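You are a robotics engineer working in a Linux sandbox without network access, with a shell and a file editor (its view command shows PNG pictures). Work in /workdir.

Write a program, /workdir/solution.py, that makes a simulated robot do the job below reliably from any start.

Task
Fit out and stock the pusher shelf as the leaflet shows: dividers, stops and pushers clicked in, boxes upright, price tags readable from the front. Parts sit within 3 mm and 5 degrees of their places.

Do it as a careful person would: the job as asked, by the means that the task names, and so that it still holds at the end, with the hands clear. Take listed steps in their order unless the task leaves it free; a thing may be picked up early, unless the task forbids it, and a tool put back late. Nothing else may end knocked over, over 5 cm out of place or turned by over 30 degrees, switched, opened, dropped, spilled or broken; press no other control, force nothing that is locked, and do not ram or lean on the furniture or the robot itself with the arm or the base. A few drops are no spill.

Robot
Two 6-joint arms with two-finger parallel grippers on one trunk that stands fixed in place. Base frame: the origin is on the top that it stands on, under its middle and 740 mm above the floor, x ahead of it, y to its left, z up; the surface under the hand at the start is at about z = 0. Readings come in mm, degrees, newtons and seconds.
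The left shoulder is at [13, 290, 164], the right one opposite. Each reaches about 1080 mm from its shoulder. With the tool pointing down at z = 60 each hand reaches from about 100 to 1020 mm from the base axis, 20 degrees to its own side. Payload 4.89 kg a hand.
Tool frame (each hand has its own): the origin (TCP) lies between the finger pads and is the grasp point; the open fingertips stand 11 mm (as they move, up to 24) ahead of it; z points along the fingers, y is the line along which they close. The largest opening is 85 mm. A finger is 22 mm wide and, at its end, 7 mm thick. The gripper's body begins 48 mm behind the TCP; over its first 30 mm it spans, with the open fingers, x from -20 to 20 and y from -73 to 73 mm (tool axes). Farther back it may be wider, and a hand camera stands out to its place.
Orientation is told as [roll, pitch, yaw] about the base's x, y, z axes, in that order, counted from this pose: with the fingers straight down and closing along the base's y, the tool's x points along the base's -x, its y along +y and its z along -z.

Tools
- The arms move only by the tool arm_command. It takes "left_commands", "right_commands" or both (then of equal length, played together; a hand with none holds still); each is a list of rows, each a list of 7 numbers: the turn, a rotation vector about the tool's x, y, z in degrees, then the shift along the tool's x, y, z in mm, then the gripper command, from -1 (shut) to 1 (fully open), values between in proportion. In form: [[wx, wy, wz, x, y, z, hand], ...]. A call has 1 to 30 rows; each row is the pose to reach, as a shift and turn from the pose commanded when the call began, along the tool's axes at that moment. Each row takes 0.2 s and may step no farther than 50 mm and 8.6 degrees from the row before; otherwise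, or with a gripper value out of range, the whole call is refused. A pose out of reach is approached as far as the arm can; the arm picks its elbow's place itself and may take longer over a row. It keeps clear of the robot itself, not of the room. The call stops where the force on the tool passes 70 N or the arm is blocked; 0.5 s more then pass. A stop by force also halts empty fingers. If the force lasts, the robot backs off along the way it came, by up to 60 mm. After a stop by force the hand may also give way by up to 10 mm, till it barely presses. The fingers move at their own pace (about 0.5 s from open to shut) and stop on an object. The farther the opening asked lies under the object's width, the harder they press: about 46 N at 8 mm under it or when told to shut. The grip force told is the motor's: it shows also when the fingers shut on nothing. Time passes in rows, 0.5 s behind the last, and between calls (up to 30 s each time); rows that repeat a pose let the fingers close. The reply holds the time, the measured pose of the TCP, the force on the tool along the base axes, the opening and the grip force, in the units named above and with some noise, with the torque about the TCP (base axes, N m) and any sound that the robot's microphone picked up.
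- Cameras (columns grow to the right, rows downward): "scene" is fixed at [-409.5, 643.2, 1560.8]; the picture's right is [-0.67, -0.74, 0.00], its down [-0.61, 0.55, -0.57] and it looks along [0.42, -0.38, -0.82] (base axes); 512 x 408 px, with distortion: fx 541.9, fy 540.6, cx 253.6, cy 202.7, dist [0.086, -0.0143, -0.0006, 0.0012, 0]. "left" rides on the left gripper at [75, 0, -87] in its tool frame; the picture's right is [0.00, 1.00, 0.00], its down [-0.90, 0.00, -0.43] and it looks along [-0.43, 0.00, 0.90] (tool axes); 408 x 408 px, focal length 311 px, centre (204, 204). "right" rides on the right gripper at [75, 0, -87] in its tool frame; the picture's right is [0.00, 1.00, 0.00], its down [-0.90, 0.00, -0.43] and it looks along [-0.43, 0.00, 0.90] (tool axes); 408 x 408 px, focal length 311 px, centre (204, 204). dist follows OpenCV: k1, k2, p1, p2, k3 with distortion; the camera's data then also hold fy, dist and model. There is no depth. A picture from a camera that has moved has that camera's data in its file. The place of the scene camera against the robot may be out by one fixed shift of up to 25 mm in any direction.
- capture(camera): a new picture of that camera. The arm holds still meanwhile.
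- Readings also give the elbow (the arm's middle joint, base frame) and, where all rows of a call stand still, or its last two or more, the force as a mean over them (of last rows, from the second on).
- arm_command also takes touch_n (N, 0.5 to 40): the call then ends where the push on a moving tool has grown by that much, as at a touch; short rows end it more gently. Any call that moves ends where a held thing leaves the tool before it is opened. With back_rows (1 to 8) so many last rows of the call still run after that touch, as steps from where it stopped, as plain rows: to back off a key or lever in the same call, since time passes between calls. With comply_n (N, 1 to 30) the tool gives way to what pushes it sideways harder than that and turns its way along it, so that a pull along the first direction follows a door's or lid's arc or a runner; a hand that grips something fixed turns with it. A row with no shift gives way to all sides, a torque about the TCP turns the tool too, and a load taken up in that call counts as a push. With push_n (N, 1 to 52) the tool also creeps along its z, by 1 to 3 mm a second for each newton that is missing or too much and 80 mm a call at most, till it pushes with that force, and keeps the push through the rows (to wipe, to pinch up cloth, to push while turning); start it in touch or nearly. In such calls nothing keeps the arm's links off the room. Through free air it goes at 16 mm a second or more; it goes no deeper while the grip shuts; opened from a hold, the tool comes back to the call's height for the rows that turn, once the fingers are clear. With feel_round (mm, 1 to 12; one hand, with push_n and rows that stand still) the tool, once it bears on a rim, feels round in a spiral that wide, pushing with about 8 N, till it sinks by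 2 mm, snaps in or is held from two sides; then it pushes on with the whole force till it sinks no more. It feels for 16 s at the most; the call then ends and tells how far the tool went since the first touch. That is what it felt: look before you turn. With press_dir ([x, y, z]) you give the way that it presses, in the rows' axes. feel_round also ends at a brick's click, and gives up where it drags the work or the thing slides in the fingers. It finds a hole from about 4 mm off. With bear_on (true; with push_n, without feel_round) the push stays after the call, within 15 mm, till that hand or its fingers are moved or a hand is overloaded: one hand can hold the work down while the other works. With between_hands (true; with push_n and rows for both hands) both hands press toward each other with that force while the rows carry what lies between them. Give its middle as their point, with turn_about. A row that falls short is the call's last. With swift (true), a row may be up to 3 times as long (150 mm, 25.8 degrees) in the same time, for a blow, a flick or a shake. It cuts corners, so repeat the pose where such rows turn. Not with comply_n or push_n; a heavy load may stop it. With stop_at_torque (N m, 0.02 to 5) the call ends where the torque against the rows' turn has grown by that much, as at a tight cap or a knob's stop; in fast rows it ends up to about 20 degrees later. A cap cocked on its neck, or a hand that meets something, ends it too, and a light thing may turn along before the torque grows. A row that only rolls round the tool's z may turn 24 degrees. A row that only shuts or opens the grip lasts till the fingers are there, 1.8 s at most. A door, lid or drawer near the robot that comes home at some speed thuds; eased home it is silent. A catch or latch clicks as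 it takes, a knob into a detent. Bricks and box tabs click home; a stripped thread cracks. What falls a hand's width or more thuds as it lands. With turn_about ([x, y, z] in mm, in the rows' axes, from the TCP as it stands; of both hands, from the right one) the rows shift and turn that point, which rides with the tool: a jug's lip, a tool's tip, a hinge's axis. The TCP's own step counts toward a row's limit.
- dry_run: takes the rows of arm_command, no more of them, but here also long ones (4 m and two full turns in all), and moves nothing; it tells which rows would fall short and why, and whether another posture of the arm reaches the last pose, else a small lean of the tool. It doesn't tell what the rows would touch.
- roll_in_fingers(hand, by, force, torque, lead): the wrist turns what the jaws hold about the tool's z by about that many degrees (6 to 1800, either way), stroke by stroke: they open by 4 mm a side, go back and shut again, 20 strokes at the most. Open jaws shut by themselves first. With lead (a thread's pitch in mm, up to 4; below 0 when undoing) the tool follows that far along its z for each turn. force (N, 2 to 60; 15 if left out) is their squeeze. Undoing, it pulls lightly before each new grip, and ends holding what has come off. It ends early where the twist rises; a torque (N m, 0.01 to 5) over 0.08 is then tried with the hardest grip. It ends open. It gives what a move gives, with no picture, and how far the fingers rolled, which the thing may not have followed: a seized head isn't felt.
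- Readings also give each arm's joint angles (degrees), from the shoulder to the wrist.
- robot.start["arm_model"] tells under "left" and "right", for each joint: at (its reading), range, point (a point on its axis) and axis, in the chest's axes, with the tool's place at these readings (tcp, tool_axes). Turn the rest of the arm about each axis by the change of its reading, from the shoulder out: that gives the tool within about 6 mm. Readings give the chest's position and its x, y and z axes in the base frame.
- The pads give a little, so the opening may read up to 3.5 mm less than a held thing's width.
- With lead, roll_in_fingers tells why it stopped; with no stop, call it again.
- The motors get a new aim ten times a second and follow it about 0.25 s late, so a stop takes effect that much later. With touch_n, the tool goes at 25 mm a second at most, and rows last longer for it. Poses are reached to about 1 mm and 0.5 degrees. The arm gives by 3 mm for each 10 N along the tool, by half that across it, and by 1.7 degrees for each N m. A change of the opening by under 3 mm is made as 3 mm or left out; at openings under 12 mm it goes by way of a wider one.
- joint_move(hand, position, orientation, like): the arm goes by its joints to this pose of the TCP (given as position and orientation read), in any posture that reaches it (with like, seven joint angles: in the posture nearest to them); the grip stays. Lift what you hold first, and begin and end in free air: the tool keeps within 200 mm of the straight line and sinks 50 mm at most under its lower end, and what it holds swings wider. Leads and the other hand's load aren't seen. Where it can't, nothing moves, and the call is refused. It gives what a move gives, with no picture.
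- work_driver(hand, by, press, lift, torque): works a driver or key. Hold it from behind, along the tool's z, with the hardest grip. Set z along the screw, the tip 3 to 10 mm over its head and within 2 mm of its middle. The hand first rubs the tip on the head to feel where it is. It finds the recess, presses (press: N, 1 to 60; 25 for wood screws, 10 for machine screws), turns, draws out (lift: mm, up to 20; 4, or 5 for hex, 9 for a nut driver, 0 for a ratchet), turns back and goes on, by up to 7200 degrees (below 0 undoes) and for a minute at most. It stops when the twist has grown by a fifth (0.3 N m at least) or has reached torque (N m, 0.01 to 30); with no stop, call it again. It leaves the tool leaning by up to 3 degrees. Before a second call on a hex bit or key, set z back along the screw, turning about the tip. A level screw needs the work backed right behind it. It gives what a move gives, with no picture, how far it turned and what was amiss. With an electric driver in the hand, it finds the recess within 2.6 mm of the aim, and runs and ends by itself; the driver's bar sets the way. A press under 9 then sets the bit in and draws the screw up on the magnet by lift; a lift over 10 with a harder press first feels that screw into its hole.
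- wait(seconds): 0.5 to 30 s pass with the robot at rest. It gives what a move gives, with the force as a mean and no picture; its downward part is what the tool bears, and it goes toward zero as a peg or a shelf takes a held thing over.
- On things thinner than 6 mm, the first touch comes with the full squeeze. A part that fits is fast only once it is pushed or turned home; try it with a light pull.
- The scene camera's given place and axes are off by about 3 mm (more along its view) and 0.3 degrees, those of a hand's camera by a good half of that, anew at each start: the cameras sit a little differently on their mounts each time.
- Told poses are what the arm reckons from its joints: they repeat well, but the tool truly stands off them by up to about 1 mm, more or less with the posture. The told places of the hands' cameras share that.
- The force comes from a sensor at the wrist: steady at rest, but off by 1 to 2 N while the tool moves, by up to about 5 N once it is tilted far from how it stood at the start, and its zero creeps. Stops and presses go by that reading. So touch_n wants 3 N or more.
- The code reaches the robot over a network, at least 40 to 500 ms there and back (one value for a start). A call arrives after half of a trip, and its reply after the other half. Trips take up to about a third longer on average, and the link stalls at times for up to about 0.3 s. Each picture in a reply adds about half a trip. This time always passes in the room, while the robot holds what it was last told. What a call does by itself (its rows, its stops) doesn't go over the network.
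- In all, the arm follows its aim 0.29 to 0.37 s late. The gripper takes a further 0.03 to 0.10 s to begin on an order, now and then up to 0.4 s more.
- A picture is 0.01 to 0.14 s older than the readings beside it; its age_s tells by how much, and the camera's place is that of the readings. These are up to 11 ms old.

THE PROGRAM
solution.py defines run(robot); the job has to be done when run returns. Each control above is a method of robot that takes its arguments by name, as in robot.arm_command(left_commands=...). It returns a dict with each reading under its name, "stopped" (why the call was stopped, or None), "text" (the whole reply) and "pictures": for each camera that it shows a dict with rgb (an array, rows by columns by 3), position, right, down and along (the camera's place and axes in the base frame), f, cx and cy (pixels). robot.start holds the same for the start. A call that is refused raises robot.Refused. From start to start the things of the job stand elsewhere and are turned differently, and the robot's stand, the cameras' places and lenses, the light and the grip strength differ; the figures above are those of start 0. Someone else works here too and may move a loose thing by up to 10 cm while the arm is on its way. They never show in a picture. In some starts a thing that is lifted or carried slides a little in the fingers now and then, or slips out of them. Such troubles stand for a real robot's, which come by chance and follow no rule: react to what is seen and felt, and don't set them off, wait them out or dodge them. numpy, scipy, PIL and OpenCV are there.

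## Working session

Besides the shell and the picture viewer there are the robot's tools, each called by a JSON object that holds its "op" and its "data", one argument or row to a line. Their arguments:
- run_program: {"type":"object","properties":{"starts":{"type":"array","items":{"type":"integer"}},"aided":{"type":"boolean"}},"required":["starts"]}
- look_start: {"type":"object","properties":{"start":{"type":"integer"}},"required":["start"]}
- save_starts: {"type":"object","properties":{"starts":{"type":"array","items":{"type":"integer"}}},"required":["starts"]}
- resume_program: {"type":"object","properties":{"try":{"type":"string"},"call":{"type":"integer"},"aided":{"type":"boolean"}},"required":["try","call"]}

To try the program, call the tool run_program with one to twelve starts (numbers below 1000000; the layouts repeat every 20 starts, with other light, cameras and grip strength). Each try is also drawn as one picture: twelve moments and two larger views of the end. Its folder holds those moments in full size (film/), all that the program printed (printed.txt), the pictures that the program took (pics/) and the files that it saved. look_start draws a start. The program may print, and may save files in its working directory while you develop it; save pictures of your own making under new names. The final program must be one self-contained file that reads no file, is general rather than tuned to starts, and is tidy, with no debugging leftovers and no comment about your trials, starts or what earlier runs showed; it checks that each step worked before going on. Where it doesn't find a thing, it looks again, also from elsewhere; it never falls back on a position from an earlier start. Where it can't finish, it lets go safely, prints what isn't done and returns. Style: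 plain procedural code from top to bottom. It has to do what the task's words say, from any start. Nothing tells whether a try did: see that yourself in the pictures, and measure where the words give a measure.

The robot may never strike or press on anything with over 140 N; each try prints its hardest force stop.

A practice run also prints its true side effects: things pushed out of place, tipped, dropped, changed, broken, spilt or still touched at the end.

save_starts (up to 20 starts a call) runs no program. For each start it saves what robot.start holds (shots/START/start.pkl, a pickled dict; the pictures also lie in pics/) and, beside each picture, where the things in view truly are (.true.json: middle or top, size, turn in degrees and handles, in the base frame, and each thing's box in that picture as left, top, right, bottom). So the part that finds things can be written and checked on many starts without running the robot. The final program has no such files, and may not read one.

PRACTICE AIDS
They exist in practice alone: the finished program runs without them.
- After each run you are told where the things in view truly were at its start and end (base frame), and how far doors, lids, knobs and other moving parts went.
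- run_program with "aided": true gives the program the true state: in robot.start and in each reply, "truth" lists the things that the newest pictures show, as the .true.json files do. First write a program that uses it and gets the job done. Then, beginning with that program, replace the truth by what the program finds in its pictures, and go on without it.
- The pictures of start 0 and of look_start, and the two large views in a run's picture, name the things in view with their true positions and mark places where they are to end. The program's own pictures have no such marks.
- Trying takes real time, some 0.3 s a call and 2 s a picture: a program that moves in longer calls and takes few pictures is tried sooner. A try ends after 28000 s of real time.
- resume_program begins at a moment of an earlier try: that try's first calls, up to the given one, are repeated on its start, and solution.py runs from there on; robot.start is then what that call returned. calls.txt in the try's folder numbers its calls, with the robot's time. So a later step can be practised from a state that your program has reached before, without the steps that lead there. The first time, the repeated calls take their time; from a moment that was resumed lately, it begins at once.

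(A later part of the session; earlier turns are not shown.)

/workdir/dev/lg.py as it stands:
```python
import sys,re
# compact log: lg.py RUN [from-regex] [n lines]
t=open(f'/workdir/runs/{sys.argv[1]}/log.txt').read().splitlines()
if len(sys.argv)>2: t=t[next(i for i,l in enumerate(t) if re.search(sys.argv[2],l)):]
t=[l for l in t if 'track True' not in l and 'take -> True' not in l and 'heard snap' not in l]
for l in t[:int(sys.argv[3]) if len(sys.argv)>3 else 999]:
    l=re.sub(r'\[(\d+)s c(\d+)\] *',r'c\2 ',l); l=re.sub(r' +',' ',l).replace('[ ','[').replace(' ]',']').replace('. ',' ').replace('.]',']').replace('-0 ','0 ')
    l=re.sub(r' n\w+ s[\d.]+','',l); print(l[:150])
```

{"op": "run_program", "data": {
  "starts": [63,64,65,66,68,69,70,71,72,73]
}}

```text
start 63: the program ran to its end; ended at 1141 s after 532 calls; force stops 0; side effects: none; picture: runs/030_start63/film.png
truly, at the start (base frame, mm): mini zip bag box middle [316.0, -326.0, 45.0], turned -95.0 degrees; mini zip bag box middle [487.0, -286.0, 45.0], turned -81.0 degrees; ice cube bag box middle [389.0, -336.0, 45.0], turned -113.0 degrees; ice cube bag box middle [405.0, -431.0, 45.0], turned -7.0 degrees; blue price tag middle [200.0, -270.0, 8.0], turned 25.0 degrees; bag clip box middle [307.0, -252.0, 45.0], turned -87.0 degrees; bag clip box middle [404.0, -251.0, 45.0], turned -114.0 degrees; green price tag middle [116.0, -244.0, 8.0], turned -81.0 degrees; shelf divider middle [188.0, 214.0, 27.0], turned -19.0 degrees; shelf divider middle [280.0, 218.0, 27.0], turned -7.0 degrees; shelf divider middle [438.0, 189.0, 27.0], turned -16.0 degrees; shelf divider middle [359.0, 217.0, 27.0], turned -12.0 degrees; front stop middle [259.0, 450.0, 18.0], turned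 -12.0 degrees; front stop middle [394.0, 329.0, 18.0], turned -16.0 degrees; lane pusher middle [289.0, 345.0, 33.0], turned -98.0 degrees; front stop middle [540.0, 273.0, 6.0], turned -160.0 degrees
truly, at the end (base frame, mm): mini zip bag box middle [330.0, 25.0, 73.0], turned -90.0 degrees; mini zip bag box middle [296.0, 24.0, 73.0], turned -90.0 degrees; red price tag middle [232.0, 24.0, 30.0], turned -90.0 degrees; ice cube bag box middle [329.0, -47.0, 73.0], turned -90.0 degrees; ice cube bag box middle [297.0, -48.0, 73.0], turned -90.0 degrees; blue price tag middle [232.0, -48.0, 30.0], turned -90.0 degrees; bag clip box middle [296.0, -120.0, 73.0], turned -90.0 degrees; bag clip box middle [329.0, -119.0, 73.0], turned -90.0 degrees; green price tag middle [232.0, -120.0, 30.0], turned -90.0 degrees; shelf divider middle [349.0, 60.0, 49.0], turned -90.0 degrees; shelf divider middle [349.0, -156.0, 49.0], turned -90.0 degrees; shelf divider middle [349.0, -12.0, 49.0], turned -90.0 degrees; shelf divider middle [349.0, -84.0, 49.0], turned -90.0 degrees; front stop middle [277.0, -48.0, 40.0], turned -90.0 degrees; lane pusher middle [370.0, -120.0, 55.0], turned -90.0 degrees; front stop middle [277.0, 24.0, 40.0], turned -90.0 degrees

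start 64: the program ran to its end; ended at 929 s after 545 calls; force stops 0; side effects: none; picture: runs/030_start64/film.png
truly, at the start (base frame, mm): mini zip bag box middle [275.0, -228.0, 45.0], turned -98.0 degrees; mini zip bag box middle [445.0, -181.0, 45.0], turned -91.0 degrees; ice cube bag box middle [345.0, -245.0, 45.0], turned -93.0 degrees; ice cube bag box middle [310.0, -376.0, 45.0], turned -104.0 degrees; blue price tag middle [164.0, -19.0, 8.0], turned -84.0 degrees; bag clip box middle [285.0, -149.0, 45.0], turned -90.0 degrees; green price tag middle [144.0, -249.0, 8.0], turned -123.0 degrees; shelf divider middle [264.0, 300.0, 27.0], turned -5.0 degrees; shelf divider middle [337.0, 307.0, 27.0], turned -6.0 degrees; shelf divider middle [432.0, 316.0, 27.0], turned 14.0 degrees; front stop middle [166.0, 478.0, 18.0], turned -9.0 degrees; lane pusher middle [195.0, 421.0, 33.0], turned -81.0 degrees; front stop middle [251.0, 509.0, 18.0], turned 32.0 degrees; lane pusher middle [291.0, 449.0, 33.0], turned -95.0 degrees; front stop middle [347.0, 545.0, 18.0], turned 11.0 degrees; lane pusher middle [356.0, 429.0, 33.0], turned -98.0 degrees
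truly, at the end (base frame, mm): mini zip bag box middle [296.0, 124.0, 73.0], turned -90.0 degrees; mini zip bag box middle [329.0, 123.0, 73.0], turned -90.0 degrees; red price tag middle [232.0, 124.0, 30.0], turned -90.0 degrees; ice cube bag box middle [297.0, 52.0, 73.0], turned -90.0 degrees; ice cube bag box middle [329.0, 51.0, 73.0], turned -90.0 degrees; blue price tag middle [232.0, 52.0, 30.0], turned -90.0 degrees; bag clip box middle [297.0, -20.0, 73.0], turned -90.0 degrees; bag clip box middle [329.0, -21.0, 73.0], turned -90.0 degrees; green price tag middle [233.0, -21.0, 30.0], turned -90.0 degrees; shelf divider middle [349.0, 88.0, 49.0], turned 90.0 degrees; shelf divider middle [349.0, 160.0, 49.0], turned -90.0 degrees; shelf divider middle [349.0, -56.0, 49.0], turned -90.0 degrees; shelf divider middle [349.0, 16.0, 49.0], turned 90.0 degrees; front stop middle [277.0, -20.0, 40.0], turned -90.0 degrees; lane pusher middle [370.0, -20.0, 55.0], turned -90.0 degrees; front stop middle [277.0, 52.0, 40.0], turned 90.0 degrees

start 65: the program ran to its end; ended at 1532 s after 1009 calls; force stops 1, the hardest at 70 N; side effects: none; picture: runs/030_start65/film.png
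truly, at the start (base frame, mm): mini zip bag box middle [325.0, -287.0, 45.0], turned -92.0 degrees; mini zip bag box middle [408.0, -279.0, 45.0], turned -75.0 degrees; ice cube bag box middle [286.0, -432.0, 45.0], turned 24.0 degrees; ice cube bag box middle [437.0, -411.0, 45.0], turned -88.0 degrees; blue price tag middle [193.0, -168.0, 8.0], turned -99.0 degrees; bag clip box middle [300.0, -209.0, 45.0], turned -63.0 degrees; bag clip box middle [367.0, -196.0, 45.0], turned -98.0 degrees; green price tag middle [90.0, -235.0, 8.0], turned -110.0 degrees; shelf divider middle [135.0, 203.0, 27.0], turned -6.0 degrees; shelf divider middle [221.0, 199.0, 27.0], turned -29.0 degrees; shelf divider middle [330.0, 261.0, 27.0], turned -8.0 degrees; shelf divider middle [403.0, 251.0, 27.0], turned 12.0 degrees; front stop middle [220.0, 448.0, 6.0], turned -172.0 degrees; lane pusher middle [223.0, 355.0, 18.0], turned -165.0 degrees; front stop middle [376.0, 383.0, 18.0], turned -24.0 degrees; lane pusher middle [316.0, 383.0, 33.0], turned -93.0 degrees
truly, at the end (base frame, mm): mini zip bag box middle [330.0, 75.0, 73.0], turned -90.0 degrees; mini zip bag box middle [296.0, 75.0, 73.0], turned -91.0 degrees; red price tag middle [232.0, 74.0, 30.0], turned -90.0 degrees; ice cube bag box middle [296.0, 2.0, 73.0], turned 90.0 degrees; ice cube bag box middle [329.0, 2.0, 73.0], turned -90.0 degrees; blue price tag middle [233.0, 3.0, 30.0], turned -90.0 degrees; bag clip box middle [329.0, -71.0, 73.0], turned -90.0 degrees; bag clip box middle [296.0, -71.0, 73.0], turned -90.0 degrees; green price tag middle [232.0, -70.0, 30.0], turned -90.0 degrees; shelf divider middle [349.0, 110.0, 49.0], turned -90.0 degrees; shelf divider middle [349.0,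 -106.0, 49.0], turned -90.0 degrees; shelf divider middle [349.0, -34.0, 49.0], turned -90.0 degrees; shelf divider middle [349.0, 38.0, 49.0], turned 90.0 degrees; front stop middle [277.0, -70.0, 40.0], turned -90.0 degrees; lane pusher middle [370.0, 2.0, 55.0], turned -90.0 degrees; front stop middle [277.0, 74.0, 40.0], turned -90.0 degrees
The black pusher slipped out of the left hand.
A red box doesn't sit right and is put in again.

start 66: the program ran to its end; ended at 1027 s after 550 calls; force stops 0; side effects: none; picture: runs/030_start66/film.png
truly, at the start (base frame, mm): mini zip bag box middle [157.0, -153.0, 45.0], turned 142.0 degrees; mini zip bag box middle [423.0, -266.0, 45.0], turned -87.0 degrees; red price tag middle [158.0, -343.0, 8.0], turned -171.0 degrees; ice cube bag box middle [306.0, -352.0, 45.0], turned -100.0 degrees; ice cube bag box middle [311.0, -234.0, 45.0], turned -77.0 degrees; bag clip box middle [296.0, -135.0, 45.0], turned -87.0 degrees; bag clip box middle [410.0, -137.0, 45.0], turned -87.0 degrees; green price tag middle [157.0, -251.0, 8.0], turned -74.0 degrees; shelf divider middle [110.0, 207.0, 27.0], turned -37.0 degrees; shelf divider middle [268.0, 318.0, 27.0], turned 12.0 degrees; shelf divider middle [332.0, 302.0, 27.0], turned 2.0 degrees; shelf divider middle [426.0, 297.0, 27.0], turned 29.0 degrees; front stop middle [328.0, 544.0, 18.0], turned -12.0 degrees; lane pusher middle [177.0, 392.0, 33.0], turned -135.0 degrees; front stop middle [207.0, 515.0, 18.0], turned 3.0 degrees; lane pusher middle [298.0, 446.0, 33.0], turned -100.0 degrees
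truly, at the end (base frame, mm): mini zip bag box middle [296.0, 124.0, 73.0], turned 90.0 degrees; mini zip bag box middle [329.0, 124.0, 73.0], turned -90.0 degrees; red price tag middle [232.0, 124.0, 30.0], turned -90.0 degrees; ice cube bag box middle [329.0, 52.0, 73.0], turned -90.0 degrees; ice cube bag box middle [296.0, 53.0, 73.0], turned -90.0 degrees; blue price tag middle [232.0, 52.0, 30.0], turned -90.0 degrees; bag clip box middle [295.0, -19.0, 73.0], turned -90.0 degrees; bag clip box middle [329.0, -19.0, 73.0], turned -90.0 degrees; green price tag middle [232.0, -21.0, 30.0], turned -90.0 degrees; shelf divider middle [349.0, 160.0, 49.0], turned -90.0 degrees; shelf divider middle [349.0, 88.0, 49.0], turned 90.0 degrees; shelf divider middle [349.0, 16.0, 49.0], turned 90.0 degrees; shelf divider middle [349.0, -56.0, 49.0], turned 90.0 degrees; front stop middle [277.0, 52.0, 40.0], turned -90.0 degrees; lane pusher middle [370.0, -20.0, 55.0], turned -90.0 degrees; front stop middle [277.0, -20.0, 40.0], turned 90.0 degrees
The red tag slipped out of the left hand.

start 68: the program ran to its end; ended at 925 s after 628 calls; force stops 0; side effects: none; picture: runs/030_start68/film.png
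truly, at the start (base frame, mm): mini zip bag box middle [306.0, -396.0, 45.0], turned 42.0 degrees; mini zip bag box middle [380.0, -385.0, 45.0], turned -97.0 degrees; red price tag middle [159.0, -349.0, 8.0], turned -112.0 degrees; ice cube bag box middle [309.0, -502.0, 45.0], turned 6.0 degrees; ice cube bag box middle [394.0, -528.0, 45.0], turned -76.0 degrees; blue price tag middle [258.0, -290.0, 8.0], turned -84.0 degrees; bag clip box middle [321.0, -319.0, 45.0], turned -102.0 degrees; bag clip box middle [394.0, -296.0, 45.0], turned -78.0 degrees; green price tag middle [186.0, -429.0, 8.0], turned -74.0 degrees; shelf divider middle [140.0, 146.0, 5.0], turned -149.0 degrees; shelf divider middle [241.0, 168.0, 27.0], turned -6.0 degrees; shelf divider middle [303.0, 169.0, 27.0], turned 6.0 degrees; shelf divider middle [494.0, 113.0, 27.0], turned -39.0 degrees; front stop middle [157.0, 277.0, 6.0], turned -127.0 degrees; lane pusher middle [229.0, 287.0, 33.0], turned -90.0 degrees; front stop middle [306.0, 367.0, 18.0], turned -18.0 degrees
truly, at the end (base frame, mm): mini zip bag box middle [296.0, -25.0, 73.0], turned 90.0 degrees; mini zip bag box middle [329.0, -25.0, 73.0], turned 90.0 degrees; red price tag middle [233.0, -25.0, 30.0], turned -90.0 degrees; ice cube bag box middle [330.0, -97.0, 73.0], turned 90.0 degrees; ice cube bag box middle [296.0, -98.0, 73.0], turned -90.0 degrees; blue price tag middle [232.0, -97.0, 30.0], turned -90.0 degrees; bag clip box middle [330.0, -169.0, 73.0], turned -90.0 degrees; bag clip box middle [297.0, -170.0, 73.0], turned -90.0 degrees; green price tag middle [232.0, -170.0, 30.0], turned -90.0 degrees; shelf divider middle [349.0, 10.0, 49.0], turned 90.0 degrees; shelf divider middle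 [349.0, -206.0, 49.0], turned -90.0 degrees; shelf divider middle [349.0, -62.0, 49.0], turned 90.0 degrees; shelf divider middle [349.0, -134.0, 49.0], turned -90.0 degrees; front stop middle [277.0, -170.0, 40.0], turned -90.0 degrees; lane pusher middle [370.0, -170.0, 55.0], turned -90.0 degrees; front stop middle [277.0, -98.0, 40.0], turned -90.0 degrees

start 69: the program ran to its end; ended at 971 s after 541 calls; force stops 0; side effects: none; picture: runs/030_start69/film.png
truly, at the start (base frame, mm): mini zip bag box middle [426.0, -131.0, 45.0], turned -100.0 degrees; mini zip bag box middle [465.0, -254.0, 45.0], turned -100.0 degrees; ice cube bag box middle [375.0, -257.0, 45.0], turned -107.0 degrees; ice cube bag box middle [451.0, -356.0, 45.0], turned -63.0 degrees; blue price tag middle [146.0, -106.0, 8.0], turned -72.0 degrees; bag clip box middle [277.0, -149.0, 45.0], turned -98.0 degrees; bag clip box middle [494.0, -127.0, 45.0], turned -120.0 degrees; shelf divider middle [248.0, 310.0, 27.0], turned 16.0 degrees; shelf divider middle [328.0, 312.0, 27.0], turned -11.0 degrees; shelf divider middle [480.0, 204.0, 27.0], turned 2.0 degrees; front stop middle [226.0, 539.0, 6.0], turned -148.0 degrees; lane pusher middle [204.0, 361.0, 33.0], turned -177.0 degrees; front stop middle [251.0, 446.0, 18.0], turned -14.0 degrees; lane pusher middle [315.0, 445.0, 33.0], turned -85.0 degrees; front stop middle [466.0, 502.0, 18.0], turned 16.0 degrees; lane pusher middle [409.0, 298.0, 33.0], turned -121.0 degrees
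truly, at the end (base frame, mm): mini zip bag box middle [329.0, 123.0, 73.0], turned -90.0 degrees; mini zip bag box middle [296.0, 124.0, 73.0], turned -90.0 degrees; red price tag middle [232.0, 124.0, 30.0], turned -90.0 degrees; ice cube bag box middle [296.0, 53.0, 73.0], turned -90.0 degrees; ice cube bag box middle [330.0, 50.0, 73.0], turned -90.0 degrees; blue price tag middle [232.0, 52.0, 30.0], turned -90.0 degrees; bag clip box middle [295.0, -19.0, 73.0], turned -90.0 degrees; bag clip box middle [330.0, -21.0, 73.0], turned -90.0 degrees; green price tag middle [232.0, -20.0, 30.0], turned -90.0 degrees; shelf divider middle [349.0, 88.0, 49.0], turned 90.0 degrees; shelf divider middle [349.0, 160.0, 49.0], turned 90.0 degrees; shelf divider middle [349.0, -56.0, 49.0], turned -90.0 degrees; shelf divider middle [349.0, 16.0, 49.0], turned 90.0 degrees; front stop middle [277.0, -20.0, 40.0], turned 90.0 degrees; lane pusher middle [370.0, -20.0, 55.0], turned -90.0 degrees; front stop middle [277.0, 52.0, 40.0], turned -90.0 degrees

start 70: the program ran to its end; ended at 870 s after 549 calls; force stops 0; side effects: none; picture: runs/030_start70/film.png
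truly, at the start (base frame, mm): mini zip bag box middle [304.0, -326.0, 45.0], turned -94.0 degrees; mini zip bag box middle [490.0, -287.0, 45.0], turned -116.0 degrees; red price tag middle [182.0, -462.0, 8.0], turned -94.0 degrees; ice cube bag box middle [418.0, -342.0, 45.0], turned -95.0 degrees; ice cube bag box middle [414.0, -418.0, 45.0], turned -68.0 degrees; bag clip box middle [276.0, -239.0, 45.0], turned -93.0 degrees; bag clip box middle [374.0, -259.0, 45.0], turned 31.0 degrees; green price tag middle [282.0, -397.0, 8.0], turned -26.0 degrees; shelf divider middle [143.0, 90.0, 27.0], turned 1.0 degrees; shelf divider middle [217.0, 209.0, 27.0], turned -18.0 degrees; shelf divider middle [302.0, 205.0, 27.0], turned -4.0 degrees; shelf divider middle [417.0, 178.0, 27.0], turned -15.0 degrees; front stop middle [321.0, 462.0, 6.0], turned 155.0 degrees; lane pusher middle [123.0, 313.0, 33.0], turned -58.0 degrees; front stop middle [361.0, 333.0, 18.0], turned -9.0 degrees; lane pusher middle [280.0, 342.0, 33.0], turned -80.0 degrees
truly, at the end (base frame, mm): mini zip bag box middle [296.0, 24.0, 73.0], turned -90.0 degrees; mini zip bag box middle [330.0, 24.0, 73.0], turned -90.0 degrees; red price tag middle [231.0, 24.0, 30.0], turned -90.0 degrees; ice cube bag box middle [329.0, -48.0, 73.0], turned -90.0 degrees; ice cube bag box middle [296.0, -49.0, 73.0], turned -90.0 degrees; blue price tag middle [232.0, -48.0, 30.0], turned -90.0 degrees; bag clip box middle [295.0, -120.0, 73.0], turned -90.0 degrees; bag clip box middle [328.0, -120.0, 73.0], turned -90.0 degrees; green price tag middle [232.0, -120.0, 30.0], turned -90.0 degrees; shelf divider middle [349.0, -156.0, 49.0], turned 90.0 degrees; shelf divider middle [349.0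, -84.0, 49.0], turned -90.0 degrees; shelf divider middle [349.0, -12.0, 49.0], turned -90.0 degrees; shelf divider middle [349.0, 60.0, 49.0], turned -90.0 degrees; front stop middle [277.0, -120.0, 40.0], turned -90.0 degrees; lane pusher middle [370.0, -120.0, 55.0], turned -90.0 degrees; front stop middle [277.0, 24.0, 40.0], turned -90.0 degrees

start 71: the program ran to its end; ended at 1521 s after 789 calls; force stops 0; side effects: none; picture: runs/030_start71/film.png
truly, at the start (base frame, mm): mini zip bag box middle [322.0, -252.0, 45.0], turned -103.0 degrees; mini zip bag box middle [404.0, -255.0, 45.0], turned -68.0 degrees; red price tag middle [228.0, -383.0, 8.0], turned -77.0 degrees; ice cube bag box middle [295.0, -374.0, 45.0], turned -126.0 degrees; ice cube bag box middle [432.0, -368.0, 45.0], turned -90.0 degrees; blue price tag middle [226.0, -142.0, 8.0], turned -104.0 degrees; bag clip box middle [295.0, -147.0, 45.0], turned 133.0 degrees; bag clip box middle [389.0, -130.0, 45.0], turned -113.0 degrees; green price tag middle [145.0, -263.0, 8.0], turned -4.0 degrees; shelf divider middle [142.0, 281.0, 27.0], turned -12.0 degrees; shelf divider middle [239.0, 299.0, 27.0], turned 27.0 degrees; shelf divider middle [318.0, 306.0, 27.0], turned -4.0 degrees; shelf divider middle [405.0, 276.0, 27.0], turned -2.0 degrees; front stop middle [182.0, 516.0, 18.0], turned -21.0 degrees; lane pusher middle [224.0, 435.0, 18.0], turned 62.0 degrees; front stop middle [372.0, 457.0, 18.0], turned 14.0 degrees
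truly, at the end (base frame, mm): mini zip bag box middle [329.0, 125.0, 73.0], turned -90.0 degrees; mini zip bag box middle [296.0, 124.0, 73.0], turned -90.0 degrees; red price tag middle [233.0, 124.0, 30.0], turned -90.0 degrees; ice cube bag box middle [330.0, 52.0, 73.0], turned -90.0 degrees; ice cube bag box middle [296.0, 53.0, 73.0], turned -90.0 degrees; blue price tag middle [233.0, 52.0, 30.0], turned -90.0 degrees; bag clip box middle [297.0, -20.0, 73.0], turned 90.0 degrees; bag clip box middle [329.0, -20.0, 73.0], turned -90.0 degrees; green price tag middle [232.0, -20.0, 30.0], turned -90.0 degrees; shelf divider middle [349.0, 16.0, 49.0], turned -90.0 degrees; shelf divider middle [349.0, 160.0, 49.0], turned -90.0 degrees; shelf divider middle [349.0, 88.0, 49.0], turned -90.0 degrees; shelf divider middle [349.0, -56.0, 49.0], turned -90.0 degrees; front stop middle [277.0, -20.0, 40.0], turned -90.0 degrees; lane pusher middle [370.0, -20.0, 55.0], turned -91.0 degrees; front stop middle [277.0, 52.0, 40.0], turned 90.0 degrees
The white divider slipped out of the left hand.
The white divider slipped out of the left hand.
The green tag slipped out of the right hand.
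The black pusher slipped out of the left hand.

start 72: the program ran to its end; ended at 1020 s after 563 calls; force stops 0; side effects: none; picture: runs/030_start72/film.png
truly, at the start (base frame, mm): mini zip bag box middle [306.0, -346.0, 45.0], turned -74.0 degrees; mini zip bag box middle [386.0, -354.0, 45.0], turned -126.0 degrees; ice cube bag box middle [284.0, -458.0, 45.0], turned -106.0 degrees; ice cube bag box middle [492.0, -421.0, 45.0], turned -102.0 degrees; blue price tag middle [126.0, -144.0, 8.0], turned -82.0 degrees; bag clip box middle [294.0, -246.0, 45.0], turned -27.0 degrees; bag clip box middle [417.0, -237.0, 45.0], turned -161.0 degrees; green price tag middle [132.0, -260.0, 8.0], turned -73.0 degrees; shelf divider middle [165.0, 142.0, 27.0], turned 11.0 degrees; shelf divider middle [257.0, 212.0, 27.0], turned 17.0 degrees; shelf divider middle [322.0, 216.0, 27.0], turned -6.0 degrees; shelf divider middle [417.0, 197.0, 27.0], turned -9.0 degrees; front stop middle [212.0, 422.0, 18.0], turned 28.0 degrees; lane pusher middle [133.0, 271.0, 33.0], turned -114.0 degrees; front stop middle [300.0, 431.0, 18.0], turned 23.0 degrees; lane pusher middle [242.0, 345.0, 33.0], turned -105.0 degrees
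truly, at the end (base frame, mm): mini zip bag box middle [296.0, 24.0, 73.0], turned -90.0 degrees; mini zip bag box middle [330.0, 25.0, 73.0], turned -90.0 degrees; red price tag middle [232.0, 24.0, 30.0], turned -90.0 degrees; ice cube bag box middle [329.0, -48.0, 73.0], turned -90.0 degrees; ice cube bag box middle [295.0, -48.0, 73.0], turned -90.0 degrees; blue price tag middle [232.0, -48.0, 30.0], turned -90.0 degrees; bag clip box middle [329.0, -120.0, 73.0], turned -90.0 degrees; bag clip box middle [295.0, -120.0, 73.0], turned -90.0 degrees; green price tag middle [232.0, -120.0, 30.0], turned -90.0 degrees; shelf divider middle [349.0, -156.0, 49.0], turned 90.0 degrees; shelf divider middle [349.0, -84.0, 49.0], turned 90.0 degrees; shelf divider middle [349.0, 60.0, 49.0], turned -90.0 degrees; shelf divider middle [349.0, -12.0, 49.0], turned -90.0 degrees; front stop middle [277.0, -120.0, 40.0], turned 90.0 degrees; lane pusher middle [370.0, -120.0, 55.0], turned -90.0 degrees; front stop middle [277.0, -48.0, 40.0], turned 90.0 degrees

start 73: the program ran to its end; ended at 1320 s after 813 calls; force stops 0; side effects: none; picture: runs/030_start73/film.png
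truly, at the start (base frame, mm): mini zip bag box middle [154.0, -169.0, 45.0], turned -130.0 degrees; mini zip bag box middle [395.0, -250.0, 45.0], turned -78.0 degrees; red price tag middle [140.0, -264.0, 8.0], turned -98.0 degrees; ice cube bag box middle [298.0, -291.0, 45.0], turned -104.0 degrees; ice cube bag box middle [362.0, -371.0, 45.0], turned 53.0 degrees; blue price tag middle [141.0, -48.0, 8.0], turned -81.0 degrees; bag clip box middle [307.0, -199.0, 45.0], turned -99.0 degrees; bag clip box middle [391.0, -141.0, 45.0], turned -89.0 degrees; green price tag middle [249.0, -150.0, 8.0], turned -110.0 degrees; shelf divider middle [99.0, 182.0, 27.0], turned -33.0 degrees; shelf divider middle [222.0, 269.0, 27.0], turned -36.0 degrees; shelf divider middle [324.0, 301.0, 27.0], turned -4.0 degrees; shelf divider middle [416.0, 280.0, 27.0], turned -3.0 degrees; front stop middle [318.0, 541.0, 6.0], turned -16.0 degrees; lane pusher middle [299.0, 437.0, 33.0], turned -90.0 degrees; front stop middle [517.0, 378.0, 18.0], turned -24.0 degrees
truly, at the end (base frame, mm): mini zip bag box middle [329.0, 123.0, 73.0], turned -90.0 degrees; mini zip bag box middle [297.0, 124.0, 73.0], turned -90.0 degrees; red price tag middle [232.0, 124.0, 30.0], turned -89.0 degrees; ice cube bag box middle [330.0, 51.0, 73.0], turned -90.0 degrees; ice cube bag box middle [297.0, 51.0, 73.0], turned 90.0 degrees; blue price tag middle [232.0, 52.0, 30.0], turned -90.0 degrees; bag clip box middle [297.0, -20.0, 73.0], turned -90.0 degrees; bag clip box middle [329.0, -20.0, 73.0], turned -90.0 degrees; green price tag middle [232.0, -20.0, 30.0], turned -89.0 degrees; shelf divider middle [349.0, 160.0, 49.0], turned 90.0 degrees; shelf divider middle [349.0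, 88.0, 49.0], turned -90.0 degrees; shelf divider middle [349.0, -56.0, 49.0], turned -90.0 degrees; shelf divider middle [349.0, 16.0, 49.0], turned -90.0 degrees; front stop middle [277.0, 52.0, 40.0], turned 90.0 degrees; lane pusher middle [370.0, -20.0, 55.0], turned -90.0 degrees; front stop middle [277.0, -20.0, 40.0], turned 90.0 degrees
The white divider slipped out of the left hand.
The white divider slipped out of the left hand.
The white divider slipped out of the left hand.
The black pusher slipped out of the right hand.
```

```bash
cd /workdir && python3 dev/lg.py 030 | grep -v "track True\|lower\|sits True" | head -30; for s in 63 64 65 66 68 69 70 71 72 73; do echo $s $(grep -c "click True" runs/030_start$s/log.txt) $(grep -c "click False" runs/030_start$s/log.txt) $(grep -c "heard" runs/030_start$s/log.txt); grep "heard\|stopped" runs/030_start$s/log.txt | sort | uniq -c; done
```

```text
63 10 0 10
     10       heard snap
      5       stopped: stopped in row 10 (left hand): it sank and bears again, or is held from two sides; the commanded pose is now the measured one
64 10 0 10
     10       heard snap
65 10 0 11
     10       heard snap
      1       heard thud
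      1       stopped: stopped in row 1 (left hand): the force on the tool passed its limit at 70 N (the readings are from after the stop); the commanded pose is now the measured one
      3       stopped: stopped in row 10 (left hand): it sank and bears again, or is held from two sides; the commanded pose is now the measured one
      2       stopped: stopped in row 10 (right hand): it sank and bears again, or is held from two sides; the commanded pose is now the measured one
      1       stopped: stopped in row 18 (left hand): the arm was blocked (forearm on something outside); the commanded pose is now the measured one
      1       stopped: stopped in row 3 (left hand): the arm was blocked (forearm on something outside); the commanded pose is now the measured one
      1       stopped: stopped in row 4 (left hand): the held thing left the tool; the commanded pose is now the measured one
      1       stopped: stopped in row 7 (left hand): the arm was blocked (forearm on something outside); the commanded pose is now the measured one
66 10 2 10
     10       heard snap
      4       stopped: stopped in row 10 (left hand): it sank and bears again, or is held from two sides; the commanded pose is now the measured one
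      1       stopped: stopped in row 4 (left hand): the held thing left the tool; the commanded pose is now the measured one
68 10 0 10
     10       heard snap
      1       stopped: stopped in row 10 (left hand): it sank and bears again, or is held from two sides; the commanded pose is now the measured one
69 10 0 10
     10       heard snap
70 10 0 10
     10       heard snap
      1       stopped: stopped in row 10 (right hand): it sank and bears again, or is held from two sides; the commanded pose is now the measured one
71 10 0 12
     10       heard snap
      2       heard thud
      1       stopped: stopped in row 1 (left hand): the held thing left the tool; the commanded pose is now the measured one
      4       stopped: stopped in row 10 (left hand): it sank and bears again, or is held from two sides; the commanded pose is now the measured one
      1       stopped: stopped in row 10 (right hand): it sank and bears again, or is held from two sides; the commanded pose is now the measured one
      1       stopped: stopped in row 16 (right hand): the held thing left the tool; the commanded pose is now the measured one
      1       stopped: stopped in row 17 (left hand): the held thing left the tool; the commanded pose is now the measured one
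      1       stopped: stopped in row 4 (left hand): the held thing left the tool; the commanded pose is now the measured one
72 10 0 10
     10       heard snap
73 10 4 13
     10       heard snap
      3       heard thud
      1       stopped: stopped in row 10 (left hand): it sank and bears again, or is held from two sides; the commanded pose is now the measured one
      2       stopped: stopped in row 10 (right hand): it sank and bears again, or is held from two sides; the commanded pose is now the measured one
      1       stopped: stopped in row 10 (right hand): the held thing left the tool; the commanded pose is now the measured one
      1       stopped: stopped in row 4 (left hand): the held thing left the tool; the commanded pose is now the measured one
      1       stopped: stopped in row 5 (left hand): the held thing left the tool; the commanded pose is now the measured oneTraceback (most recent call last):
  File "/workdir/dev/lg.py", line 3, in <module>
    t=open(f'/workdir/runs/{sys.argv[1]}/log.txt').read().splitlines()
      ~~~~^^^^^^^^^^^^^^^^^^^^^^^^^^^^^^^^^^^^^^^^
FileNotFoundError: [Errno 2] No such file or directory: '/workdir/runs/030/log.txt'
```

View /workdir/runs/030_start65/film.png

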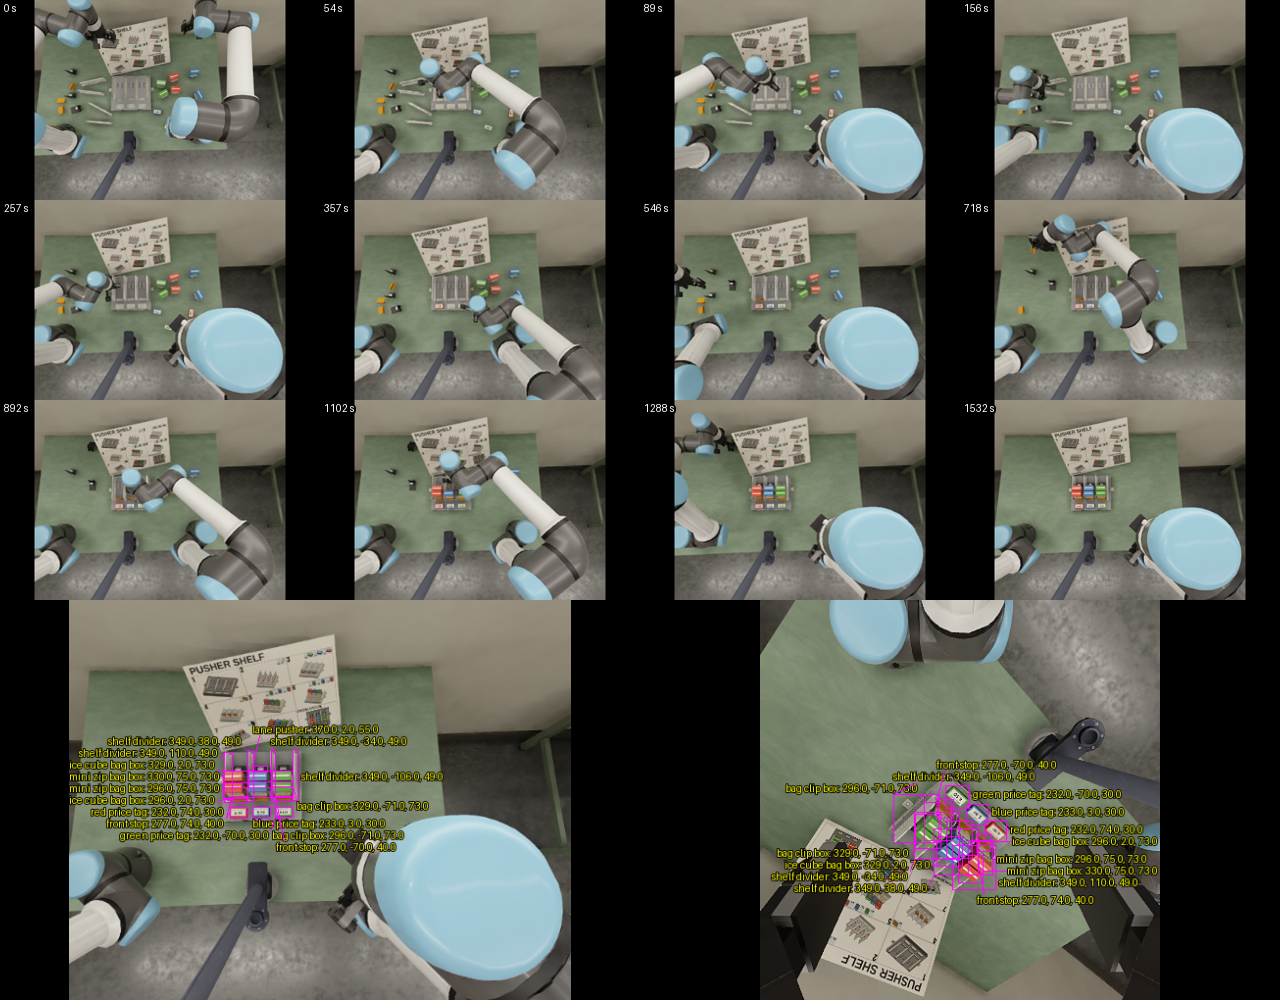

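```bash
cd /workdir && python3 dev/lg.py 030_start65 | grep -n "" | sed -n 1,200p | cut -c1-230
```

```text
1:c77 survey 19 [4, 7, 6] [322.96 1.76 28] -0.12 [322.9 1.3 28]
2:c77 FILL divider white (26, -108.0, -6.0) real 209
3:c79 take left>shelf white divider (221.0,198.7,27.0) yaw 61.0 tilt 0 w3 open15 tilt 0->0 tip[0 0 24] way1 cost 0.8
4:c93 lower 7.4 [-1.2, -0.3, 0.6]
5: stopped: stopped in row 10 (left hand): it sank and bears again, or is held from two sides; the commanded pose is now the measured one
6:c94 click True [0 -0.1 6.1] [0 -0.6 0.2] [-1.7, 0.7, 1.5]
7:c96 FILL divider white (26, -36.0, -6.0) real 292
8:c98 take left>shelf white divider (330.4,260.4,27.0) yaw 81.5 tilt 0 w3 open15 tilt 0->0 tip[0 0 24] way1 cost 0.8
9:c112 lower 3.7 [0.0, 0.2, 0.3]
10:c113 click True [0 -0.1 2.2] [0.1 -0.2 0.2] [-10.6, 11.0, 46.8]
11:c115 FILL divider white (26, 36.0, -6.0) real 340
12:c117 take left>shelf white divider (402.7,250.1,27.0) yaw 102.3 tilt 0 w3 open15 tilt 0->0 tip[0 0 24] way1 cost 0.8
13:c132 lower 3.5 [-1.5, -0.6, -1.6]
14:c133 click True [0.4 0.1 -0.1] [-0.2 0.1 0.2] [-12.9, 9.4, 49.8]
15:c135 FILL divider white (26, 108.0, -6.0) real 401
16:c139 take left>shelf white divider (134.1,202.7,27.0) yaw 83.6 tilt 0 w3 open15 tilt 8->8 tip[2.6 0 24.2] way1 cost 0.9
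17:c153 lower 4.4 [-0.5, 1.7, 0.0]
18: stopped: stopped in row 10 (left hand): it sank and bears again, or is held from two sides; the commanded pose is now the measured one
19:c154 click True [-0.6 0 -0.2] [0.1 -0.1 0.2] [-0.7, 1.4, 1.4]
20:c156 FILL tag red (-91, 72.0, -6.0) real 471
21:c174 take left>table red tag (176.1,-386.6,8.0) yaw -101.1 tilt 0 w30 open42 tilt 15->15 tip[0 -0.3 10] way1 cost 11.0
22:c178 take -> False 84.8 0.1
23:c190 take left>table red tag (178.4,-386.6,8.0) yaw -101.7 tilt 0 w30 open42 tilt 23->23 tip[0 -0.4 10.1] way1 cost 9.4
24:c199 put_on_table [370 260 0]
25:c204 lower 2.7 [0.3, -0.1, 1.5]
26:c208 take left>shelf red tag (370.0,260.0,8.0) yaw 180.0 tilt 0 w52 open64 tilt 0->0 tip[0 0 8.5] way1 cost 1.4
27:c223 lower 0.1 [0.3, 0.3, -0.1]
28:c227 sits True red tag 1 [0 0 0] [0 0 -0.4] 
29:c227 FILL tag blue (-91, 0.0, -6.0) real 618
30:c233 take right>shelf blue tag (191.7,-168.2,8.0) yaw -9.7 tilt 0 w30 open42 tilt 0->0 tip[0 0 8.5] way1 cost 1.5
31:c247 lower 0.7 [0.3, 0.3, 1.0]
32:c251 sits True blue tag 1 [0.5 0.1 0] [0 0 -0.7] 
33:c251 FILL tag green (-91, -72.0, -6.0) real 678
34:c254 take right>shelf green tag (88.3,-236.2,8.0) yaw -19.6 tilt 0 w30 open42 tilt 15->15 tip[0 -0.3 10] way1 cost 2.8
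35:c268 lower 1.8 [0.1, 0.3, 1.0]
36:c272 sits True green tag 1 [-0.8 -0.4 0] [0 0 0.2] 
37:c272 FILL stop orange (-46, 72.0, -6.0) real 732
38:c276 take left>shelf orange stop (376.2,382.3,18.0) yaw 65.7 tilt 0 w4 open16 tilt 0->0 tip[0 0 10] way1 cost 1.1
39:c290 lower 8.0 [-1.8, -1.1, 0.3]
40: stopped: stopped in row 10 (left hand): it sank and bears again, or is held from two sides; the commanded pose is now the measured one
41:c291 click True [-0.4 -0.1 4.7] [0.4 0.1 0.1] [-1.4, -0.2, 1.0]
42:c293 FILL stop orange (-46, 0.0, -6.0) real 816
43:c351 take left>table black pusher (223.7,355.3,18.0) yaw -75.3 tilt 90 w38 open50 tilt 23->23 tip[-3.2 0 11.8] way1 cost 10.1
44:c360 put_on_table [413 260 18]
45:c365 lower -0.1 [-1.4, -1.1, 0.9]
46:c425 take left>table black pusher (316.9,382.5,33.0) yaw -2.8 tilt 0 w18 open30 tilt 8->8 tip[1.4 0 17.5] way1 cost 3.5
47:c434 put_on_table [520 270 0]
48: heard thud
49: stopped: stopped in row 4 (left hand): the held thing left the tool; the commanded pose is now the measured one
50:c437 lower 55.6 [-0.6, -1.2, 0.7]
51:c439 find_lost [('pusher', 3)]
52:c454 search 2 4 2s ['black pusher (662.6,273.9,4.5) yaw -10.6 tilt 121 ']
53:c513 take left>table orange stop (284.2,452.8,5.6) yaw 0.4 tilt 101 w46 open58 tilt 11->11 tip[2.5 0 10] way1 cost 11.0
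54:c522 put_on_table [342 430 9]
55:c527 lower 0.1 [-1.0, -0.7, 0.9]
56:c531 take left>hand orange stop (360.0,430.0,5.6) yaw -0.0 tilt 101 w46 open58 tilt 4->49 tip[4.5 0 10.6] way1 cost 2.8
57:c547 has_slid 0 [-1.9 0 -0] [0 0.3 -0] 11 0.65 False 3 
58:c555 hand_over True
59:c560 lower 3.6 [0.2, 0.7, 1.4]
60:c561 click True [-0.2 -0.2 2.2] [0.2 0 -0.1] [-8.5, -9.8, 49.2]
61:c563 FILL stop orange (-46, -72.0, -6.0) real 1425
62:c565 take right>hand orange stop (220.6,448.1,5.6) yaw 97.5 tilt 101 w46 open58 tilt 26->64 tip[0.8 0 10.6] way2 cost 9.2
63:c574 take -> False 58.1 0.2
64:c596 take left>table orange stop (219.3,448.2,5.6) yaw 97.2 tilt 101 w37 open49 tilt 30->30 tip[-3.7 -2.3 18.1] way1 ROUGH cost 11.3
65: stopped: stopped in row 1 (left hand): the force on the tool passed its limit at 70 N (the readings are from after the stop); the commanded pose is n
66:c605 put_on_table [362 413 9]
67:c610 lower 6.5 [-2.1, -1.8, 1.2]
68:c612 find_lost [('stop', 5)]
69:c624 search 4 4 2s ['orange stop (357.6,446.9,5.6) yaw 90.7 tilt 101 ']
70:c626 take left>hand orange stop (357.6,446.9,5.6) yaw 90.7 tilt 101 w46 open58 tilt 4->52 tip[4.3 0 11.2] way1 cost 2.7
71:c643 has_slid 0 [-2.1 0 -0.1] [0 0.4 -0] 11 0.85 False 5 
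72:c651 hand_over True
73:c656 lower 4.2 [0.6, 1.1, 1.7]
74: stopped: stopped in row 10 (right hand): it sank and bears again, or is held from two sides; the commanded pose is now the measured one
75:c657 click True [-0.2 -0.4 2.7] [0.6 -0.2 0.2] [0.9, 0.6, 0.7]
76:c659 FILL box red (-27, 72.0, 0) real 1724
77:c661 take right>shelf red box (406.7,-280.2,45.0) yaw -165.2 tilt 0 w30 open42 tilt 0->0 tip[0 0 55.5] way1 cost 0.7
78:c663 find_lost [('box', 6)]
79:c682 search 6 6 1s ['green box (300.2,-209.2,45.0) yaw 28.5 tilt 0 ']
80:c682 track False red box (406.7,-280.2,45.0) yaw -165.2 tilt 0 7
81:c682 take -> False 85.1 0.0
82:c685 take right>shelf red box (406.7,-280.2,45.0) yaw -165.2 tilt 0 w30 open42 tilt 0->0 tip[0 0 55.5] way1 cost 0.7
83:c700 lower -0.2 [0.4, -0.2, 3.2]
84:c704 sits True red box 1 [0.3 -0.4 0] [0 0 -0.1] 
85:c704 FILL box green (-27, -72.0, 0) real 1841
86:c707 take right>shelf green box (366.1,-196.7,45.0) yaw 172.1 tilt 0 w30 open42 tilt 0->0 tip[0 0 57.5] way1 cost 0.7
87:c722 lower 0.1 [0.8, 0.7, 0.5]
88:c726 sits True green box 1 [0.6 0.8 0] [0 0 -0] 
89:c726 FILL box blue (-27, 0.0, 0) real 1897
90:c729 take right>shelf blue box (284.3,-431.8,45.0) yaw -66.0 tilt 0 w30 open42 tilt 0->0 tip[0 0 55.5] way1 cost 0.7
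91:c744 lower -0.2 [0.8, 0.3, 1.1]
92:c748 sits True blue box 1 [0.5 0.4 0] [0 0 -0.4] 
93:c748 FILL box red (6, 72.0, 0) real 1972
94:c750 take right>shelf red box (324.1,-286.8,45.0) yaw -1.8 tilt 0 w56 open68 tilt 15->15 tip[-1.2 0 55.7] way1 cost 2.1
95:c765 lower 0.1 [-0.3, 1.1, 1.0]
96:c769 sits True red box 1 [-0.4 -0.8 0] [0 0 -0.1] 
97:c769 FILL box green (6, -72.0, 0) real 2035
98:c771 take right>shelf green box (300.2,-209.2,45.0) yaw 28.5 tilt 0 w56 open68 tilt 0->0 tip[0 0 55.5] way1 cost 1.5
99:c786 lower 0.1 [0.4, 1.0, 1.4]
100:c790 sits True green box 1 [-0.3 -0.4 0] [0 0 -0] 
101:c790 FILL box blue (6, 0.0, 0) real 2084
102:c793 take right>shelf blue box (435.6,-409.7,45.0) yaw -177.7 tilt 0 w56 open68 tilt 0->0 tip[0 0 81.5] way1 cost 3.2
103:c810 lower 0.7 [0.4, 0.9, 1.0]
104:c814 sits True blue box 1 [-0.2 0.9 0] [0 0 0] 
105:c825 sits True red tag 3 [-0.5 0.3 0] [0 0 0.2] 
106:c825 sits True blue tag 3 [0.1 0.2 0] [0 0 -0.3] 
107:c825 sits True green tag 3 [-0.9 -0.1 0] [0 0 0.1] 
108:c825 sits True red box 3 [0.6 -0.2 0] [0 0 -0.7] 
109:c825 sits True green box 3 [0.7 1.1 0] [0 0 -0.1] 
110:c825 sits True blue box 3 [0.2 0.3 0] [0 0 -0.2] 
111:c825 sits True red box 3 [0.3 -1 0] [0 0 -0.3] 
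112:c825 sits True green box 3 [-0.4 -1.2 0] [0 0 0] 
113:c825 sits True blue box 3 [-0.1 0.6 0] [0 0 0.1] 
114:c825 FILL pusher black (47, 72.0, -6.0) real 2198
115:c829 take left>shelf black pusher (479.9,388.8,33.0) yaw -15.7 tilt 0 w18 open30 tilt 8->8 tip[1.4 0 17.5] way1 cost 2.1
116:c843 lower 4.0 [0.1, 0.7, 0.7]
117:c844 click True [-0.2 -0.3 -0.9] [0 0.4 -0.1] [-11.0, 6.8, 46.8]
118:c846 FILL pusher black (47, 0.0, -6.0) real 2264
119:c850 take right>table black pusher (380.0,260.0,18.0) yaw -0.0 tilt 90 w18 open30 tilt 30->60 tip[-6.1 0 23.5] way1 cost 7.3
120:c859 put_on_table [340 -300 0]
121:c864 lower 2.8 [-2.4, 2.9, -0.1]
122:c868 take right>shelf black pusher (340.0,-300.0,33.0) yaw 0.0 tilt 0 w18 open30 tilt 8->8 tip[1.9 0 21] way1 cost 2.3
123:c882 lower 3.6 [-0.6, 0.8, -0.7]
124:c883 click True [0.2 1.1 -2.4] [0.1 0.4 -0.1] [-10.0, -3.4, 44.9]
125:c885 FILL pusher black (47, -72.0, -6.0) real 2362
126:c889 take left>hand black pusher (662.6,273.9,4.5) yaw -10.6 tilt 121 w38 open50 tilt 7->71 tip[6.8 0 8.6] way1 cost 4.7
127: stopped: stopped in row 7 (left hand): the arm was blocked (forearm on something outside); the commanded pose is now the measured one
128: stopped: stopped in row 3 (left hand): the arm was blocked (forearm on something outside); the commanded pose is now the measured one
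129:c902 hand_over False
130:c902 put_on_table None
131:c907 lower 0.3 [0.2, 0.0, 1.4]
132:c911 take left>hand black pusher (410.0,300.0,4.5) yaw -0.0 tilt 121 w38 open50 tilt 7->71 tip[6.8 0 8.6] way1 cost 4.7
133: stopped: stopped in row 18 (left hand): the arm was blocked (forearm on something outside); the commanded pose is now the measured one
134:c923 hand_over False
135:c923 put_on_table None
136:c928 lower 2.8 [0.0, 1.0, 1.8]
137:c932 take left>hand black pusher (410.0,300.0,4.5) yaw -0.0 tilt 121 w43 open55 tilt 8->64 tip[-13.7 0 26] way1 cost 6.2
138:c947 has_slid 0 [0 0 0] [0 0 -0] 0 0.0 False 8 
139:c955 hand_over True
140:c960 lower 8.4 [-0.3, 1.0, 0.8]
141: stopped: stopped in row 10 (right hand): it sank and bears again, or is held from two sides; the commanded pose is now the measured one
142:c961 click True [2.5 0.7 1.4] [-0.8 1.9 0.1] [1.2, 1.0, 2.1]
143:c974 sits True red tag 3 [-0.2 0.9 0] [0 0 0.3] 
144:c974 sits True blue tag 3 [0.1 0.8 0] [0 0 0.1] 
145:c974 sits True green tag 3 [-0.8 0.6 0] [0 0 0.2] 
146:c974 sits True red box 3 [0.5 -0.5 0] [0 0 -0.7] 
147:c974 sits True green box 3 [0.5 0.6 0] [0 0 -0.1] 
148:c974 sits True blue box 3 [0.4 0.5 0] [0 0 -0.2] 
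149:c974 sits False red box 3 [-1.1 3.6 0] [0 0 -0.9] 9
150:c974 sits True green box 3 [-0.2 -0.9 0] [0 0 0.1] 
151:c974 sits True blue box 3 [-0.3 0.4 0] [0 0 0] 
152:c978 take left>shelf red box (328.0,77.3,73.0) yaw -1.0 tilt 0 w56 open63 tilt 0->0 tip[0 0 83] way1 cost 4.4
153:c993 lower -0.0 [0.0, 0.4, 1.0]
154:c997 sits True red box 1 [0.1 1.2 0] [0 0 0.4] 
155:c1006 sits True red tag 3 [-0.3 0.5 0] [0 0 -0.1] 
156:c1006 sits True blue tag 3 [0.1 0.6 0] [0 0 -0.4] 
157:c1006 sits True green tag 3 [-0.7 0.3 0] [0 0 0.5] 
158:c1006 sits True red box 3 [0.8 -0.6 0] [0 0 -1] 
159:c1006 sits True green box 3 [0.5 0.6 0] [0 0 -0.1] 
160:c1006 sits True blue box 3 [0.3 0.7 0] [0 0 -0.2] 
161:c1006 sits True green box 3 [-0.6 -0.8 0] [0 0 0] 
162:c1006 sits True blue box 3 [-0.1 0.2 0] [0 0 0.1] 
163:c1006 sits True red box 3 [0.5 1 0] [0 0 0.4] 
164:c1009 END real 2794 cpu 260
```

```bash
cd /workdir && grep -n "blocked\|passed its limit" runs/030_start65/moves.txt | cut -c1-420; grep -l "blocked" runs/02[3-6]*/moves.txt runs/030*/moves.txt | while read f; do echo $f $(grep -o "blocked ([^)]*)" $f | sort | uniq -c | tr '\n' ' '); done
```

```text
603:603 784.9 left 1 [-0.0, -0.0, 0.0, 0.0, -0.0, 0.0, -1.0] {} -> [235.8, 449.0, 35.8] [0.1, 29.9, 0.8] F [0.0, -0.7, 5.5] T [0.1, -0.13, -0.01] o 5.9 30.8 None stopped in row 1 (left hand): the force on the tool passed its limit at 70 N (the readings are from after the stop); the commanded pose is now the measured one
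901:901 1303.8 left 7 [21.17, -16.95, 24.18, 81.86, -179.33, 125.32, -0.34] {} -> [409.5, -206.1, 178.0] [-1.0, -70.1, -87.7] F [-3.6, -1.2, -0.6] T [-0.06, -0.08, 0.48] o 38.0 42.9 None stopped in row 7 (left hand): the arm was blocked (forearm on something outside); the commanded pose is now the measured one
902:902 1304.8 left 21 [-53.54, 54.44, -74.88, 43.84, 28.2, -548.25, -0.34] {} -> [406.5, -208.4, 181.3] [1.6, -70.9, -90.4] F [-2.6, -2.1, 1.0] T [0.09, -0.03, 0.34] o 38.0 43.1 None stopped in row 3 (left hand): the arm was blocked (forearm on something outside); the commanded pose is now the measured one
922:922 1342.4 left 18 [59.06, -50.23, 73.15, -15.05, -512.13, 20.71, -0.34] {} -> [410.4, -208.5, 195.5] [1.7, -71.4, -89.8] F [-2.7, -2.0, -1.0] T [-0.09, -0.03, 0.36] o 38.0 42.5 None stopped in row 18 (left hand): the arm was blocked (forearm on something outside); the commanded pose is now the measured one
runs/024_start4/moves.txt 1 blocked (forearm on something outside)
runs/026_start62/moves.txt
runs/030_start65/moves.txt 3 blocked (forearm on something outside)
```

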